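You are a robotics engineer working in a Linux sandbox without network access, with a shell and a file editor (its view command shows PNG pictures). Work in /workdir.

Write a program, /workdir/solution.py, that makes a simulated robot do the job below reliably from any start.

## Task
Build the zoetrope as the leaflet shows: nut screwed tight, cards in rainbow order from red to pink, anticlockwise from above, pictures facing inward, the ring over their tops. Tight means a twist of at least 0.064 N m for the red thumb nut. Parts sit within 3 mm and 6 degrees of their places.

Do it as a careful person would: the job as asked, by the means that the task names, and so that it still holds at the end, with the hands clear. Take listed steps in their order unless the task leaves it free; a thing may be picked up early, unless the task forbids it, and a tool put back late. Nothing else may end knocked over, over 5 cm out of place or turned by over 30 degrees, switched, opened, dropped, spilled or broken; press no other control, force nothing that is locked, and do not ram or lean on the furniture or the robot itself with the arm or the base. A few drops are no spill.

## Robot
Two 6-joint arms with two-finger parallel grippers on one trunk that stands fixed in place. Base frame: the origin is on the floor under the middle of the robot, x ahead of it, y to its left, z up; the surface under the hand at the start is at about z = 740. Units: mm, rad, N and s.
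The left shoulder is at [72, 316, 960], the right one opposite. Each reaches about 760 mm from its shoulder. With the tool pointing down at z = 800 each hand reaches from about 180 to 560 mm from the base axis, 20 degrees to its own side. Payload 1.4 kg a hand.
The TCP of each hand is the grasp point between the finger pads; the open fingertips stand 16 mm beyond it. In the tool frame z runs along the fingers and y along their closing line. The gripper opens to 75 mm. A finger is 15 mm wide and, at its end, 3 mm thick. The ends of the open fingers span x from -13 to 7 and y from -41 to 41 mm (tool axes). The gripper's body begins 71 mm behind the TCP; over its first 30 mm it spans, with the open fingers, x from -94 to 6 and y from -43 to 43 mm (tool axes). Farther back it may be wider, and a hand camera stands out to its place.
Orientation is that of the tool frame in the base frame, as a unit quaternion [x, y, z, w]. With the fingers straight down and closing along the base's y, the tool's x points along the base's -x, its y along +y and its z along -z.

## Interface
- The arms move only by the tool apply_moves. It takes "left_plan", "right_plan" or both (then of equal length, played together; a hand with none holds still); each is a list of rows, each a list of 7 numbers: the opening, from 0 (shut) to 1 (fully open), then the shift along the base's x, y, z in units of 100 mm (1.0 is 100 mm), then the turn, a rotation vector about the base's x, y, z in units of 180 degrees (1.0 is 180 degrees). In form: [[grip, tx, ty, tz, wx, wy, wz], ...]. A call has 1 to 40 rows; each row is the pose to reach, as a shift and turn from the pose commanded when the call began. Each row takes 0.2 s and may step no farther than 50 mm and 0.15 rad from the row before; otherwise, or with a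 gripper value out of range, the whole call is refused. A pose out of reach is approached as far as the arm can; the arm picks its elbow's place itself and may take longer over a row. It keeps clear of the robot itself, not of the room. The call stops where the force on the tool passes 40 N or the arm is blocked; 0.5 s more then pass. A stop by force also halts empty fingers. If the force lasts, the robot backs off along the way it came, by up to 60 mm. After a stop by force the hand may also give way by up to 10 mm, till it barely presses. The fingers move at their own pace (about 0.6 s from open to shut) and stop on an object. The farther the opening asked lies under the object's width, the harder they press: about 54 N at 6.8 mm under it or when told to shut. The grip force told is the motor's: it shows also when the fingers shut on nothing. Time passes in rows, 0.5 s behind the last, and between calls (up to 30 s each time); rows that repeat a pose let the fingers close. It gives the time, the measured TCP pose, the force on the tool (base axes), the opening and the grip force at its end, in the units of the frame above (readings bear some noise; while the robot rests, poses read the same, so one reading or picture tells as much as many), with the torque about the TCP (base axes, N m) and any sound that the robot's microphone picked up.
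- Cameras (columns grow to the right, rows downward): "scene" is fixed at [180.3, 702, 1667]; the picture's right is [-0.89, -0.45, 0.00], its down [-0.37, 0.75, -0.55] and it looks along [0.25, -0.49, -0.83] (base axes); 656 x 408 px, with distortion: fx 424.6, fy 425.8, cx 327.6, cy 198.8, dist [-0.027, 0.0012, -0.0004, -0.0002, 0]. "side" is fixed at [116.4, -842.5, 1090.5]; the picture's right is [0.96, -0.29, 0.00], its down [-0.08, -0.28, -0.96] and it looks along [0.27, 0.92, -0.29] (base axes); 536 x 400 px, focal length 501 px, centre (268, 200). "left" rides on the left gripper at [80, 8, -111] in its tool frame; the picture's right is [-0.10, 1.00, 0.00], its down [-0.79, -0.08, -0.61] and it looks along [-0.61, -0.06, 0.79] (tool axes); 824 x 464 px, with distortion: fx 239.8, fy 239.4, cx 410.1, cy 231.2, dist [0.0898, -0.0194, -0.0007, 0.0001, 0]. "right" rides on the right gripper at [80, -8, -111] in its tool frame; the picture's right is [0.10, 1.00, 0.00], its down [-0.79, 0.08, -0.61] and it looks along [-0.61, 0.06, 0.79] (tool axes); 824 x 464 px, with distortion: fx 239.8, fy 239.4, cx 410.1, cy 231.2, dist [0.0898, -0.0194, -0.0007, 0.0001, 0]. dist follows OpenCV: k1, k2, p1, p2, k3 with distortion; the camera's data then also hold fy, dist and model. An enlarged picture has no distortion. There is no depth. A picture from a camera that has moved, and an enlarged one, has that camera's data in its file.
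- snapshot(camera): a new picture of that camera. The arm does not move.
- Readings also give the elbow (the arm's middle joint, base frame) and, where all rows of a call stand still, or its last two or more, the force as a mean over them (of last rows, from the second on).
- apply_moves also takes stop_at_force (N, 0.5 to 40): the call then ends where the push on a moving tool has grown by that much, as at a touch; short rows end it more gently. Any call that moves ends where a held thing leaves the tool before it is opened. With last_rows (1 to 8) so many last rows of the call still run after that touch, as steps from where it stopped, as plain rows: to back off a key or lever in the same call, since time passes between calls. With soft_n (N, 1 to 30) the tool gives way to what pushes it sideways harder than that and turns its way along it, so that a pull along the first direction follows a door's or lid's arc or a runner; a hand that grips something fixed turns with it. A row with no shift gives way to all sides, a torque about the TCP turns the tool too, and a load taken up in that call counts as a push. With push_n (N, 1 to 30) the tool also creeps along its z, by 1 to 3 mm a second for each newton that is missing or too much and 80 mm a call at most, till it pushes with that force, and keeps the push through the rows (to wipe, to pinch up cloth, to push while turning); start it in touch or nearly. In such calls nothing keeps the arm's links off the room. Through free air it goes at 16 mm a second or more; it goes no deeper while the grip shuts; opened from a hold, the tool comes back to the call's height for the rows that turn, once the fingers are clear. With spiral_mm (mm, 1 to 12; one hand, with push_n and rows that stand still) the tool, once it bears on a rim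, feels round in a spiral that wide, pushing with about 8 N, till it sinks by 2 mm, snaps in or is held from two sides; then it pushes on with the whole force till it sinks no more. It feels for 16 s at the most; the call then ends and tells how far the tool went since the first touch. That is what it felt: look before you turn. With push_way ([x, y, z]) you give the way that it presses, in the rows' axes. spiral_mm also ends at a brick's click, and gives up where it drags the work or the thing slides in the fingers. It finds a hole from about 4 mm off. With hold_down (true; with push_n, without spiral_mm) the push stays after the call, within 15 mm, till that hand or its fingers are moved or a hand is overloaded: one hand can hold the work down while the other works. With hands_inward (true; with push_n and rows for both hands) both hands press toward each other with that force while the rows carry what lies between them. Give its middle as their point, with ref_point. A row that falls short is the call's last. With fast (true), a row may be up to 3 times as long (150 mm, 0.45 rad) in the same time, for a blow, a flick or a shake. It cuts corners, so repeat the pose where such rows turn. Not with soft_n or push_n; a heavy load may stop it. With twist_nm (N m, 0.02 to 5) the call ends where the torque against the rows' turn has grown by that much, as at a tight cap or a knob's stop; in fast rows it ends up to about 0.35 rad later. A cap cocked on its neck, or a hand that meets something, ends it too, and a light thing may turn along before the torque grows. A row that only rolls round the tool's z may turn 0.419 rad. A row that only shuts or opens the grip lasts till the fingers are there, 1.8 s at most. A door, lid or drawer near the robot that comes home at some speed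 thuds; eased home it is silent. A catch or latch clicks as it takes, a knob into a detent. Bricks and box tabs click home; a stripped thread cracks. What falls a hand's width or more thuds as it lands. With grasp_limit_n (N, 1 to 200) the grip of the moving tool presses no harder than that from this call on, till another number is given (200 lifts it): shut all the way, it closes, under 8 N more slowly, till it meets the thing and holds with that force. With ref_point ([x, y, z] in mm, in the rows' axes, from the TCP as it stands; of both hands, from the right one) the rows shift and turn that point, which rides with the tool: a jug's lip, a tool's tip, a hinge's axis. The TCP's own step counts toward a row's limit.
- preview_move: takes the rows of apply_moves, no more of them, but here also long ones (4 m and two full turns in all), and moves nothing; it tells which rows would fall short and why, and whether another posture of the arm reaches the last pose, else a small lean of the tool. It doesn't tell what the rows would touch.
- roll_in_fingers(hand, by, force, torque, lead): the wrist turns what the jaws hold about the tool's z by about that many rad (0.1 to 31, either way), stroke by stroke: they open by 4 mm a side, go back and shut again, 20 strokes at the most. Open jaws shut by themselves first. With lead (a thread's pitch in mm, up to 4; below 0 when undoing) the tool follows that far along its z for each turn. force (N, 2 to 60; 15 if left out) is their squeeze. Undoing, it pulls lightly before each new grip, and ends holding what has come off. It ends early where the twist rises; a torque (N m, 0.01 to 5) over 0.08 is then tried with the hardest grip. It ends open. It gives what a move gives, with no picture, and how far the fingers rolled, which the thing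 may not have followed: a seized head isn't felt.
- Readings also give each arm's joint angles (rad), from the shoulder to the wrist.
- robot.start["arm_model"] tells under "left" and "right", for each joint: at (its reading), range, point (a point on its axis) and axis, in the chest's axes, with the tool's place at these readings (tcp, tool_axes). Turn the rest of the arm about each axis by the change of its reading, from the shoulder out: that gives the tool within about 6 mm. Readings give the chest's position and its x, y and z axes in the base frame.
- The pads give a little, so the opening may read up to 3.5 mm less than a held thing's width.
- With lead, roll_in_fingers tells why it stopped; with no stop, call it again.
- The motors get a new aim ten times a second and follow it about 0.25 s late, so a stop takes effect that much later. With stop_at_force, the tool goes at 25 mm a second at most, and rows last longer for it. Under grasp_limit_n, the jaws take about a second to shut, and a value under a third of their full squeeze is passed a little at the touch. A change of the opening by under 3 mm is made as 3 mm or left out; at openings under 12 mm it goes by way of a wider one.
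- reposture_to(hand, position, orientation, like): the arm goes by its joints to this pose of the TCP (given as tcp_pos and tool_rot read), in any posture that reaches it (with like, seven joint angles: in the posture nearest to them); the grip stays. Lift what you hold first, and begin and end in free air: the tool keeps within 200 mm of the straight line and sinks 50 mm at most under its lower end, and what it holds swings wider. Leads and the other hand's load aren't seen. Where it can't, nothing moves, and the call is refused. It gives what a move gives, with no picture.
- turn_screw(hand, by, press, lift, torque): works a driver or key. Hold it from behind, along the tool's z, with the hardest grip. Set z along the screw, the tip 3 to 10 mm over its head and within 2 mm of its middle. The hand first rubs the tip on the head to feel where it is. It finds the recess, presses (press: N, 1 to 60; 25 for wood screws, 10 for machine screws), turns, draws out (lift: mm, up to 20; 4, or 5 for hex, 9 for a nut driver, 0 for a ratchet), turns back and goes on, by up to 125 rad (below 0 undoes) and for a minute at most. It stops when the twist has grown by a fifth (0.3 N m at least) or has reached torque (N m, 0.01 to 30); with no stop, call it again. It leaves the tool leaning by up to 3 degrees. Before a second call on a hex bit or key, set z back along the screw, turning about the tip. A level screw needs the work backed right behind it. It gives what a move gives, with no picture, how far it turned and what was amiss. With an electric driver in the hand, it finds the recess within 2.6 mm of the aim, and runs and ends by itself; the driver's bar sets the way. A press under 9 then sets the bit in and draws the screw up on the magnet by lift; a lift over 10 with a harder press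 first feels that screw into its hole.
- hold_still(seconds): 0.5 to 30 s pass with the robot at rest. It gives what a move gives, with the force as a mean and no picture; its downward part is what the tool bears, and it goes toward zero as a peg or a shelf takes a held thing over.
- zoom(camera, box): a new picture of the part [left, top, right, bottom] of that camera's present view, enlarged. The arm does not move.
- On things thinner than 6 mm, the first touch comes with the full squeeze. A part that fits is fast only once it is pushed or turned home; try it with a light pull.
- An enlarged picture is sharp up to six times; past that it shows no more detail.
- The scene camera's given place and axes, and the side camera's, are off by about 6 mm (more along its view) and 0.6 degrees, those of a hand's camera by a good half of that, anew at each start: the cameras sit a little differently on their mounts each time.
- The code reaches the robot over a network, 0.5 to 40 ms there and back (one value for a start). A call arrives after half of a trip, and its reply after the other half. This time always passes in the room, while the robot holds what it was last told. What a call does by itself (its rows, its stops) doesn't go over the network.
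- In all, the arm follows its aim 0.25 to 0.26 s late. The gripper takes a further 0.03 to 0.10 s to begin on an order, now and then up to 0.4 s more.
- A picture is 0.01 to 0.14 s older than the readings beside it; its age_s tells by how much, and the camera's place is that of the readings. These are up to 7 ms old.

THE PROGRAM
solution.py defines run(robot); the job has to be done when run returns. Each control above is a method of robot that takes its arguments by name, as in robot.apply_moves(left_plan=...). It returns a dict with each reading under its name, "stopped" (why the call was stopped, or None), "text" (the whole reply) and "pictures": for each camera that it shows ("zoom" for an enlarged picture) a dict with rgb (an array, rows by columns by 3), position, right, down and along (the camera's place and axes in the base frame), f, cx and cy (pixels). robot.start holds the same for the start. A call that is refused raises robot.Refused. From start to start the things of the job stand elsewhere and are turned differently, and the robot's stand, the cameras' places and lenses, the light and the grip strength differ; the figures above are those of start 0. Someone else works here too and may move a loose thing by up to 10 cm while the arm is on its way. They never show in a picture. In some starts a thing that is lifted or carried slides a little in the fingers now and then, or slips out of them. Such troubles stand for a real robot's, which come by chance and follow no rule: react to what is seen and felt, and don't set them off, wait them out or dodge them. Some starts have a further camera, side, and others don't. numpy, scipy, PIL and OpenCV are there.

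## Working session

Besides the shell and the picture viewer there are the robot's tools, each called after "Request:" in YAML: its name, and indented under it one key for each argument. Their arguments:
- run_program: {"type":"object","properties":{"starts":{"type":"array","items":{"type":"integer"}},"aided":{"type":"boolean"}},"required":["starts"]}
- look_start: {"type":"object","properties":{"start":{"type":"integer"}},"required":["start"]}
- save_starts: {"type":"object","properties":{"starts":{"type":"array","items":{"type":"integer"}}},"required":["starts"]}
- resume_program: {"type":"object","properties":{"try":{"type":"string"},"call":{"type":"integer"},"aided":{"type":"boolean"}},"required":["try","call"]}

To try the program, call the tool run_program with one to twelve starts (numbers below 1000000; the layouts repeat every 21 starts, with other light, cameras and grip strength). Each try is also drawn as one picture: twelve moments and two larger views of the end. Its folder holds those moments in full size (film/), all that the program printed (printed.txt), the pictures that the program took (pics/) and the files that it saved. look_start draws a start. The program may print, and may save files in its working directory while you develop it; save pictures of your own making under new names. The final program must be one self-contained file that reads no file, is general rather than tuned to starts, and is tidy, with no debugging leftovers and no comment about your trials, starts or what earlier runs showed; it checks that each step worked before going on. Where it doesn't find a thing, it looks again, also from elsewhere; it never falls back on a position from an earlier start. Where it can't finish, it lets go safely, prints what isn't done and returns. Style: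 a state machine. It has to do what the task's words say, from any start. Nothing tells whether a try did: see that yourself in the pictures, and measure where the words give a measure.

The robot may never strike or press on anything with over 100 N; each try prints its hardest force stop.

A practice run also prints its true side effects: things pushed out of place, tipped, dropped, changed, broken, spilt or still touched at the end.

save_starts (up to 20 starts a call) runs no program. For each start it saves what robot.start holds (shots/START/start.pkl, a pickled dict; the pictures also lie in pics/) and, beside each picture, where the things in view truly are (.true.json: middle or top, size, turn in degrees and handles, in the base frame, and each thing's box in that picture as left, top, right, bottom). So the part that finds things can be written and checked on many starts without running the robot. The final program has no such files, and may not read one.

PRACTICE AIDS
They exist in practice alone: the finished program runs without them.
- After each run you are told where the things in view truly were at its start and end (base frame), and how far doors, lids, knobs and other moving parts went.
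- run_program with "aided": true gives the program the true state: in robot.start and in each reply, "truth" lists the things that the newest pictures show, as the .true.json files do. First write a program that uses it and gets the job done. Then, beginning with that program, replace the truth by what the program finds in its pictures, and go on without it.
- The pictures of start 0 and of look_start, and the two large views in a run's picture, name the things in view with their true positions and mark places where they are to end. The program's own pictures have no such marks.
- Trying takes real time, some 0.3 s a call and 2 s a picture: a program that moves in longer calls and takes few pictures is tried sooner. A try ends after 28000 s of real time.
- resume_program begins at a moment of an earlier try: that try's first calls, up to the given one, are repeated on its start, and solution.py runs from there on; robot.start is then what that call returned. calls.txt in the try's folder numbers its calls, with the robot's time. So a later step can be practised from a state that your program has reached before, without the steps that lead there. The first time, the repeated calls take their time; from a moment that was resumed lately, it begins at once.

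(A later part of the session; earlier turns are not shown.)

```bash
cd /workdir; wc -l src/*.py; ls runs | tail -20
```

```text
   127 src/00_head.py
   330 src/10_arm.py
   258 src/20_picture.py
   151 src/25_shapes.py
   199 src/30_chart.py
   137 src/40_calibration.py
   268 src/50_bench.py
   280 src/55_hands.py
   235 src/58_workshop.py
   564 src/60_job.py
  2549 total
037_start15
037_start17
037_start4
038_start4
039_start0
039_start11
039_start17
039_start3
039_start4
039_start7
040_start0
040_start11
040_start17
040_start3
040_start4
040_start7
041_start23
041_start25
041_start32
041_start38
```

```bash
cd /workdir; cat src/60_job.py
```

```text
# ---------------------------------------------------------------- the job

STROKE = 104 * DEG
# Level offsets of further tries at a fit.
SEARCH = [(0, 0), (0, 0), (1.2, 0), (-1.2, 0), (0, 1.2), (0, -1.2), (2.2, 0), (-2.2, 0)]
TROUBLES_PER_PART = 8


class Job:
    """The state machine. Each state does one step, checks it and names the next state."""

    def __init__(self, robot):
        self.shop = Workshop([Arm(robot, "left"), Arm(robot, "right")])
        self.state, self.troubles = "survey", collections.Counter()
        self.arm, self.let_go, self.rack_place, self.homes = None, None, None, {}
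        self.tight, self.centred = False, False

    def run(self):
        while self.state != "done":
            try:
                self.state = getattr(self, self.state)()
            except Trouble as trouble:
                print(f"{self.state}: {trouble}")
                self.troubles[len(self.shop.stack)] += 1
                self.state = "recover" if self.setbacks < TROUBLES_PER_PART else "give_up"

    @property
    def setbacks(self):
        """How many steps have failed with the stack as it is now."""
        return self.troubles[len(self.shop.stack)]

    def due(self):
        """The state that the build has come to."""
        shop, count = self.shop, len(self.shop.stack)
        if not count:
            return "survey"
        if self.let_go:
            return "find_part"
        if shop.off_site() or shop.holder(shop.part("stand")):
            return "place_stand"
        if count < 5:
            return ("mount_collar", "mount_turntable", "mount_collar", "start_nut")[count - 1]
        if not self.tight:
            return "reach_nut"
        if shop.waiting_cards():
            return "take_card"
        if self.strayed_racks():
            return "return_rack"
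        if shop.loose("ring"):
            return "fit_ring"
        return "finish" if self.centred else "lift_ring"

    # -- beginning, mishaps and end

    def survey(self):
        self.shop.survey((0, 7, -7, 4, -4, 10, -10, 2)[self.setbacks] * DEG)
        return "place_stand"

    def withdraw(self):
        """Notes what a hand has lost, and brings the hands out of touch."""
        for arm in self.shop.arms:
            if arm.load:
                arm.set_grip(0)
                arm.load.move_to(arm.pose @ arm.hold)
                if not grips(arm, arm.load):
                    self.let_go, arm.load = arm.load, None
            if arm.way_out is not None:
                if not arm.load:
                    arm.set_grip(max(arm.grip, arm.opening + 12))
                arm.back_out()
                arm.way_out = None

    def recover(self):
        """Looks for what was missed, and after a second setback at everything."""
        shop = self.shop
        self.withdraw()
        if self.setbacks == 2 and shop.stack and not self.let_go:
            shop.unseen += [thing for thing in [shop.anchor] + shop.loose(*MOUNTING_TILTS) if not shop.holder(thing)]
        while shop.unseen:
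            shop.find_again(shop.unseen.pop(0))
        return self.due()

    def find_part(self):
        """Looks for a part that has left the fingers: on its seat, in its rack, then on the table."""
        shop, thing = self.shop, self.let_go
        lost_at, self.arm = level(thing.pose, TABLE), shop.free_arm(shop.axis(0))
        if thing.name != "stand":
            shop.view(self.arm, self.arm.bearing(shop.axis(0)) + 4 * DEG * (-1) ** self.setbacks,
                      self.arm.distance(shop.axis(0)) - 40, 935, 5 * DEG)
        if thing.name == "stand" or not self.take_in(thing):
            if thing.colour:
                self.find_card(thing)
            else:
                thing.move_to(lost_at)
                shop.find_again(thing)
        self.let_go = None
        return self.due()

    def find_card(self, card):
        shop = self.shop
        card.pose = self.rack_place[0].pose @ self.rack_place[1]
        grasps = shop.card_grasps(card)
        if grasps:
            shop.travel(grasps[0].arm, grasps[0].stations(card.pose)[0], grasps[0].opening)
        if not grasps or shop.standing_card(grasps[0].arm, card, *IN_RACK) is None:
            raise Trouble(f"the {card.label} stands neither in its slot nor in its rack")
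        card.join(*self.rack_place)

    def check_part(self):
        if not self.take_in(self.let_go):
            raise Trouble(f"the {self.let_go.label} is not on its seat")
        self.let_go = None
        return self.due()

    def take_in(self, thing):
        """Adds a part to the stack if it is next in turn and is seen on its seat. Tells whether it was."""
        shop, count = self.shop, len(self.shop.stack)
        if thing.colour:
            return self.card_stands(thing)
        if thing.name == "ring":
            return not shop.waiting_cards() and self.ring_lies()
        if thing.name != ("collar", "turntable", "collar", "nut")[count - 1]:
            return False
        if thing.name != "turntable":
            shop.look_at_stack(self.arm)
        seat = SPINDLE_SEATS[count - 1]
        height = self.height_on_spindle(thing, seat + 7 * (thing.name == "nut"))
        if height is None or (abs(height - seat) > 4 and thing.name != "nut"):
            return False
        thing.join(shop.part("stand"), frame((height if thing.name == "nut" else seat) * UP))
        return True

    def height_on_spindle(self, thing, guess):
        """The height over the table at which a part is seen on the spindle, or None."""
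        thing.pose, slack = upright(*self.shop.axis(guess)), 0.3 + thing.kind.outer / 40
        fit = Fit(self.shop.close_up(self.arm, thing), thing.pose, thing.kind.outlines,
                  (slack, slack, 6, 0.002, 0.002, 1e-4), 5, 0.006)
        return guess + fit.step[2] if fit.share > 0.35 else None

    def give_up(self):
        print(f"Not done: the step '{self.due()}' and those after it.")
        for action in (self.withdraw, self.shop.set_aside, self.clear_hands):
            try:
                action()
            except Trouble as trouble:
                print(f"give_up: {trouble}")
        return "done"

    def clear_hands(self):
        for arm in self.shop.arms:
            self.shop.park(arm)

    def finish(self):
        self.clear_hands()
        print("The zoetrope is built.")
        return "done"

    # -- stand, collars and turntable

    def place_stand(self):
        """Carries the stand to a site that both hands reach."""
        shop, stand = self.shop, self.shop.part("stand")
        shop.set_aside(stand)
        if not shop.holder(stand):
            shop.choose_site()
            for thing in shop.loose(*MOUNTING_TILTS):
                for _ in range(3):
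                    if apart(thing.place, shop.site) < thing.kind.outer + stand.kind.outer + 16:
                        shop.bring(thing)
            if not shop.off_site():
                return self.due()
            grasp = shop.reaching(shop.takings(stand, stand.resting), shop.site, 20, shop.obstacles(shop.stack))
            if not grasp:
                raise Trouble("no hand can carry the stand")
            shop.pick(grasp)
        shop.put(shop.holder(stand), shop.site)
        if shop.off_site():
            raise Trouble("the stand is not at its site")
        return self.due()

    def mount_collar(self):
        return self.slide_on(self.shop.loose("collar")[0])

    def mount_turntable(self):
        """Parts that the turntable would hinder the hands from taking are moved before it goes on."""
        shop, turntable = self.shop, self.shop.part("turntable")
        if not shop.holder(turntable):
            shop.set_aside()
            for thing in shop.loose("collar", "nut", "ring"):
                if apart(thing.place, shop.axis(0)) < thing.kind.outer + 170:
                    shop.prepare(thing)
        return self.slide_on(turntable)

    def approach(self, thing, seat, height):
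        """Fetches a part and brings it over the spindle, turned so that the hand can take it down. Returns that turn."""
        shop = self.shop
        self.arm = arm = shop.fetch(thing)
        pose = shop.setting(arm, thing, arm.hold, shop.axis(seat), height - seat, shop.obstacles(shop.stack))
        if pose is None:
            shop.set_aside()
            raise Trouble(f"the {thing.label} does not reach its seat as it is held")
        shop.travel(arm, raised(pose, height - seat) @ inverse(arm.hold))
        return heading(pose[:3, 0])

    def hover(self, yaw, height, offset):
        """Centres the load over the spindle at a height, by looks at both."""
        shop, arm = self.shop, self.arm
        hiding = arm.load.name == "turntable"
        if hiding:
            self.look_past_load(yaw)
        for _ in range(5):
            shop.look_at_load(arm)
            (shop.peek if hiding else shop.confirm)(arm, shop.anchor)
            pose = upright(*(shop.axis(height) + (*offset, 0)), yaw)
            miss = difference(arm.pose @ arm.hold, pose)
            if math.hypot(*miss[:2]) < 0.5 and abs(miss[2]) < 2:
                break
            arm.settle(pose @ inverse(arm.hold), 0.5)
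        arm.way_out = raised(arm.aimed, 5)

    def look_past_load(self, yaw):
        """Takes the load aside for a look at the stand, and back over it."""
        shop, arm = self.shop, self.arm
        aside = min((raised(arm.aimed, 8) @ frame((0, side, 0)) for side in (-110, 110)),
                    key=lambda pose: arm.distance(pose[:3, 3]))
        shop.travel(arm, arm.tool(arm.within_reach(aside, arm.aim)))
        shop.look_at_load(arm)
        shop.look_at_stack(arm)
        shop.travel(arm, upright(*shop.axis(SPINDLE_TIP + 13), yaw) @ inverse(arm.hold))

    def slide_on(self, thing):
        """Puts a collar or the turntable on the spindle and lets it down to its seat."""
        seat = SPINDLE_SEATS[len(self.shop.stack) - 1]
        yaw = self.approach(thing, seat, SPINDLE_TIP + 13)
        for offset in SEARCH:
            self.hover(yaw, SPINDLE_TIP + 5, offset)
            if self.let_down(seat + 3):
                return self.leave_load()
            self.arm.back_out(6.0)
        raise Trouble(f"the {thing.label} does not go onto the spindle")

    def let_down(self, height):
        """Lowers the load along the spindle in growing steps. Tells whether nothing held it up."""
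        arm, free = self.arm, self.arm.held_up
        for step in (12, 6, 12, 25, 25, 25):
            rest = (arm.pose @ arm.hold)[2, 3] - self.shop.axis(height)[2]
            if rest > 1.5:
                arm.move_by(-min(step, rest) * UP, 4.0 if step < 20 else 8.0)
            if arm.held_up - free > 4.5:
                return rest - min(step, rest) + arm.held_up - free < 5
        return True

    def leave_load(self):
        self.let_go = self.arm.load
        self.shop.release(self.arm)
        return "check_part"

    # -- the nut

    def start_nut(self):
        """Presses the nut on the spindle's tip and turns it, until a light pull shows that the thread has taken."""
        shop, nut = self.shop, self.shop.part("nut")
        self.arm = arm = shop.fetch(nut)
        yaw = arm.bearing(shop.axis(0)) - heading(-inverse(arm.hold)[:3, 0])
        shop.travel(arm, upright(*shop.axis(SPINDLE_TIP + 14), yaw + 60 * DEG) @ inverse(arm.hold))
        for offset in SEARCH:
            self.hover(yaw + 60 * DEG, SPINDLE_TIP + 3, offset)
            free = arm.held_up
            arm.move_by((shop.axis(SPINDLE_TIP - 7) - (arm.pose @ arm.hold)[:3, 3])[2] * UP, 2.5)
            arm.swivel(upright(*(arm.aimed @ arm.hold)[:3, 3], yaw), arm.hold, 60 * DEG, -STROKE, 0.11)
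            arm.move_by(12 * UP, 3.0)
            if self.thread_holds(free):
                arm.move_by(-9 * UP, 3.0)
                arm.load = None
                nut.join(shop.part("stand"), frame((SPINDLE_TIP - 4) * UP))
                return "tighten_nut"
        raise Trouble("the nut does not take the thread")

    def thread_holds(self, free):
        """Whether the nut has stayed on the spindle as the hand rose, or has drawn the hand down."""
        shop, arm = self.shop, self.arm
        with contextlib.suppress(Trouble):
            shop.look_at_load(arm)
            shop.look_at_stack(arm)
        seen = carry(inverse(shop.part("stand").pose), (arm.pose @ arm.hold)[:3, 3])
        return seen[2] < SPINDLE_TIP + 0.5 or arm.held_up - free < -4

    def nut_height(self):
        shop, nut = self.shop, self.shop.part("nut")
        shop.look_at_stack(self.arm)
        height = self.height_on_spindle(nut, nut.place[2] - shop.axis(0)[2])
        if height is None:
            raise Trouble("the nut is not seen on the spindle")
        nut.join(shop.part("stand"), frame(height * UP))
        return height

    def reach_nut(self):
        """Brings the open fingers round the nut on the spindle."""
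        shop, nut = self.shop, self.shop.part("nut")
        self.arm = arm = shop.nearest_arms(nut.place)[0]
        shop.travel(arm, backed(pinch(nut.place + nut.kind.floor * UP, arm.bearing(nut.place), 0), nut), span(nut))
        self.nut_height()
        arm.way_out = arm.aimed
        arm.steer(pinch(nut.place + nut.kind.floor * UP, arm.bearing(nut.place), 0))
        return "tighten_nut"

    def stroke(self, angle):
        """Takes a new grip on the nut and turns it clockwise. Tells how much of the angle the twist cut off."""
        arm, nut = self.arm, self.shop.part("nut")
        axis, hold = upright(*nut.place, arm.bearing(nut.place)), inverse(pinch(nut.kind.floor * UP, 0, 0))

        def roll(pose):
            return wrap(heading(-pose[:3, 0]) - arm.bearing(nut.place))

        arm.way_out = backed(arm.pose, nut)
        arm.set_grip(nut.kind.width + 10)
        arm.swivel(axis, hold, roll(arm.aimed), STROKE, 0.4, fast=True)
        arm.way_out = backed(arm.pose, nut)
        arm.set_grip(0, grasp_limit_n=15)
        self.shop.check_width(arm, nut)
        twist = {"twist_nm": 0.15} if angle > STROKE else {}
        stopped = arm.swivel(raised(axis, -3.5), hold, STROKE, STROKE - angle, 0.12, **twist)
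        rest = roll(arm.pose) - (STROKE - angle)
        arm.way_out = backed(arm.pose, nut)
        arm.set_grip(nut.kind.width + 10)
        return rest if stopped else 0.0

    def tighten_nut(self):
        """Screws the nut down until, twice running, it resists or turns the whole stand, and then a little farther.

        Either sign takes twice the twist that the task asks for.
        """
        turntable, signs = self.shop.part("turntable"), 0
        for _ in range(24):
            yaw = heading(turntable.pose[:3, 0])
            rest = self.stroke(2 * STROKE)
            seated = self.nut_height() < NUT_SEAT + 1.5
            followed = abs(wrap(yaw - heading(turntable.pose[:3, 0]), 45 * DEG)) > 4 * DEG
            signs = signs + 1 if seated and (followed or rest > (STROKE if signs else 0)) else 0
            if signs == 2:
                self.stroke(30 * DEG)
                self.tight = True
                self.shop.part("nut").join(self.shop.part("stand"), frame(NUT_SEAT * UP))
                self.arm.back_out()
                self.shop.look_at_stack(self.arm)
                return "take_card"
        raise Trouble("the nut does not come tight")

    # -- the cards

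    def take_card(self):
        shop, cards = self.shop, self.shop.waiting_cards()
        if shop.holder(cards[0]):
            return "insert_card"
        choices = [shop.card_grasps(card) for card in cards]
        if not all(choices):
            return "haul_rack"
        if len(cards) == len(RAINBOW):
            shop.first_slot = 0
            shop.first_slot = max(range(8), key=lambda index: shop.served_in_a_row(choices, index * math.pi / 4))
        grasp = shop.serving(choices[0])
        if not grasp:
            return "spin_turntable"
        rack = cards[0].group[0]
        self.rack_place = rack, inverse(rack.pose) @ cards[0].pose
        shop.pick(grasp)
        return "insert_card"

    def insert_card(self):
        """Brings the held card over its slot from outside, enters it and pushes it to the bottom."""
        shop, card = self.shop, self.shop.waiting_cards()[0]
        self.arm = arm = shop.holder(card)
        for offset in (0, 0, 0.6, -0.6, 1.2, -1.2):
            shop.travel(arm, card_tool(shop.mouth(card), arm.hold, 2.5, -25, 20, CARD_DIP))
            shop.look_at_load(arm)
            shop.look_at_stack(arm)
            arm.way_out = card_tool(shop.mouth(card), arm.hold, 2.5, 0, 12, CARD_DIP)
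            arm.steer(arm.way_out, 6.0)
            self.aim_card(card, offset)
            if self.enter_slot(card):
                break
            arm.way_out = raised(arm.aimed, 24)
            arm.back_out(5.0)
        else:
            raise Trouble(f"the {card.label} does not go into its slot")
        arm.move(card_tool(shop.mouth(card), arm.hold, 0, 0, -SLOT_DEPTH - 5, 0), 3.0)
        if self.card_corners(card)[:, 2].max() > 4.5 - SLOT_DEPTH:
            raise Trouble(f"the {card.label} does not go down in its slot")
        arm.move_by(4 * UP)
        return self.leave_load()

    def card_corners(self, card):
        """The lower corners of the held card in its slot's frame, that on the camera's side first."""
        near = math.copysign(CARD_SIZE[0] / 2, self.arm.hold[0, 0])
        return carry(inverse(self.shop.mouth(card)) @ self.arm.pose @ self.arm.hold, [(near, 0, 0), (-near, 0, 0)])

    def aim_card(self, card, offset):
        """Brings the card's lowest corner just over the slot, until a new look agrees."""
        shop, arm = self.shop, self.arm
        for _ in range(6):
            arm.steer(card_tool(shop.mouth(card), arm.hold, 2.5, offset, 3.5, CARD_DIP))
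            shop.look_at_load(arm)
            shop.look_at_stack(arm)
            x, y, z = self.card_corners(card)[0]
            if abs(y - offset) < 0.35 and abs(CARD_SIZE[0] / 2 - abs(x) - 2.5) < 1.2 and abs(z - 3.5) < 1.5:
                break

    def enter_slot(self, card):
        """Dips the corner in, runs it against the slot's end, which gives way, and stands the card up there.

        Tells whether both corners are in.
        """
        shop, arm, turntable = self.shop, self.arm, self.shop.part("turntable")
        way = math.copysign(DEG, arm.hold[0, 0])
        arm.move_by(-(self.card_corners(card)[0, 2] + 3.5) * UP, 2.0)
        steps = [(1.2, 0, -3.5, 8), (0, 0, -3.5, 8), (0, 1, -3.5, 8), (0, 1.5, -5, 6.3), (0, 2, -6.8, 4.5),
                 (0, 2.3, -8.4, 2.5), (0, 2.5, -10, 0.5)]
        arm.play(arm.following(card_tool(shop.mouth(card, spin * way), arm.hold, along, 0, height, dip * DEG)
                               for along, spin, height, dip in steps for _ in range(2)))
        turntable.move_to(turntable.pose @ upright(0, 0, 0, 2 * way))
        shop.look_at_stack(arm)
        corners = self.card_corners(card)
        return corners[:, 2].max() < -5.5 and abs(corners[0, 1]) < 2

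    def card_stands(self, card):
        """Adds a card to the stack if it is seen at the bottom of its slot. Tells whether it was."""
        shop = self.shop
        shop.look_at_stack(self.arm)
        seat = shop.slot_of(card) @ frame(-SLOT_DEPTH * UP)
        card.pose = shop.part("turntable").pose @ seat
        seen = shop.standing_card(self.arm, card, *IN_SLOT)
        if seen is None or seen[2, 3] - card.place[2] > 3.5:
            return False
        card.join(shop.part("turntable"), seat)
        return True

    def spin_turntable(self):
        """Turns the turntable by a standing card so that the next slots come within reach."""
        shop, turntable = self.shop, self.shop.part("turntable")
        choices, spins = [shop.card_grasps(card) for card in shop.waiting_cards()[:4]], np.arange(-180, 181, 15) * DEG
        counts = [shop.served_in_a_row(choices, spin) for spin in spins]
        ranks = sorted(((min(counts[max(0, i - 1):i + 2]) + counts[i], -abs(spin), spin)
                        for i, spin in enumerate(spins) if counts[i]), reverse=True)
        handles = [grasp for card in shop.stack if card.colour for grasp in shop.card_grasps(card)]
        for share, (_, _, spin), grasp in itertools.product((1, 0.5), ranks, handles):
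            in_tool = grasp.hold @ inverse(grasp.thing.pose) @ turntable.pose
            arc = [turntable.pose @ upright(0, 0, 0, angle) @ inverse(in_tool) for angle in np.linspace(0, share * spin, 8)]
            if shop.workable(grasp.arm, arc + [backed(arc[-1], grasp.thing)], 14, shop.obstacles(shop.stack)):
                self.spin_by(grasp, share * spin)
                return "take_card"
        raise Trouble("no card can turn the turntable")

    def spin_by(self, grasp, spin):
        shop, arm, card, turntable = self.shop, grasp.arm, grasp.thing, self.shop.part("turntable")
        shop.close_on(grasp, 20)
        axis, arm.way_out = level(turntable.pose), None
        try:
            arm.swivel(axis, inverse(arm.aimed) @ axis, 0, spin, 0.07)
        finally:
            done = heading((arm.pose @ grasp.hold)[:3, 0]) - heading(card.pose[:3, 0])
            turntable.move_to(turntable.pose @ upright(0, 0, 0, done))
            arm.way_out = backed(arm.pose, card)
        arm.set_grip(span(card) - 4)
        arm.back_out()
        shop.look_at_stack(arm)

    # -- racks that are too far

    def haul_rack(self):
        shop = self.shop
        rack = next(card.group[0] for card in shop.waiting_cards() if not shop.card_grasps(card))
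        shop.draw_rack(rack, self.homes.setdefault(rack, rack.pose))
        if not all(map(shop.card_grasps, rack.group[1:])):
            raise Trouble("the rack is still too far")
        return "take_card"

    def strayed_racks(self):
        return [rack for rack, home in self.homes.items() if apart(rack.place, home[:3, 3]) > RACK_LEEWAY]

    def return_rack(self):
        """Pushes an emptied rack back to where it stood."""
        shop, rack = self.shop, self.strayed_racks()[0]
        arm, home = shop.nearest_arms(rack.place)[0], self.homes[rack][:3, 3]
        tilt = shop.push_tilt(arm, rack.pose, home, shop.obstacles([rack]))
        if tilt is None:
            raise Trouble("the rack cannot be pushed back")
        shop.push(arm, rack, home, tilt)
        if rack in self.strayed_racks():
            raise Trouble("the rack is not back in its place")
        return self.due()

    # -- the ring

    def fit_ring(self):
        """Lowers the ring until it rests with the cards' tops in its groove, and shifts it until it is centred."""
        yaw, arm = self.approach(self.shop.part("ring"), RING_SEAT, CARD_TOP + 18), self.arm
        for offset in 2 * np.array(SEARCH):
            self.hover(yaw, CARD_TOP + 5, offset)
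            self.touch_down()
            miss = self.ring_miss()
            if self.ring_is_down(miss):
                break
            arm.back_out(6.0)
        else:
            raise Trouble("the ring does not go over the cards")
        for _ in range(5):
            if miss is None or math.hypot(*miss[:2]) < 0.9:
                break
            rested = shifted(arm.aimed, -miss * (1, 1, 0))
            arm.move(raised(rested, 7), 3.0)
            arm.move(rested, 2.0)
            miss = self.ring_miss()
        return self.leave_load()

    def touch_down(self):
        """Lowers the load until something holds it up, and leaves a light push on it."""
        arm = self.arm
        for step in (10, *[3] * 7):
            arm.move_by(-step * UP, 2.5)
            if arm.held_up > 4:
                return arm.move_by((arm.held_up - 2.5) * UP, 2.0)
        raise Trouble(f"nothing bears the {arm.load.label}")

    def ring_miss(self):
        """How far the resting ring is from its seat, or None. The nut's depth is taken from the ring's, which is better seen."""
        shop, ring, nut = self.shop, self.shop.part("ring"), self.shop.part("nut")
        shop.look_at_stack(self.arm)
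        picture = shop.close_up(self.arm, ring)
        fit = Fit(picture, ring.pose, ring_outlines, (4, 4, 4, 0.03, 0.03, 1e-4), 4)
        if fit.share < WELL_SEEN:
            return None
        ring.pose, height = fit.pose, fit.pose[2, 3] - shop.axis(RING_SEAT)[2]
        middle = Fit(picture.screened_by(shop.things, nut), raised(nut.pose, height), nut_outlines,
                     (5, 5, 1e-3, 1e-3, 1e-3, 1e-4), 5)
        return np.r_[ring.place[:2] - middle.pose[:2, 3], height]

    def ring_is_down(self, miss):
        return miss is not None and miss[2] < 4 and lean(self.shop.part("ring").pose) < 3 * DEG

    def ring_lies(self):
        """Adds the ring to the stack if it is seen on the cards, and notes whether it is centred. Tells whether it was seen."""
        ring, stand = self.shop.part("ring"), self.shop.part("stand")
        ring.pose = upright(*self.shop.axis(RING_SEAT))
        miss = self.ring_miss()
        if miss is not None:
            leeway = 1.8 + 0.2 * self.troubles[len(stand.group) + 1]
            self.centred = self.ring_is_down(miss) and math.hypot(*miss[:2]) < leeway
            ring.join(stand, inverse(stand.pose) @ ring.pose)
        return miss is not None

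    def lift_ring(self):
        """Takes the ring off again, as it does not lie evenly."""
        shop, ring = self.shop, self.shop.part("ring")
        self.troubles[len(shop.stack)] += 1
        grasp = next(shop.distinct_grasps(shop.nearest_arms(ring.place), ring, level(ring.pose), MOUNTING_TILTS["ring"],
                                          shop.obstacles(shop.stack)), None)
        if grasp is None or self.setbacks >= TROUBLES_PER_PART:
            raise Trouble("the ring does not lie evenly on the cards")
        shop.pick(grasp)
        return "fit_ring"


def run(robot):
    Job(robot).run()
```

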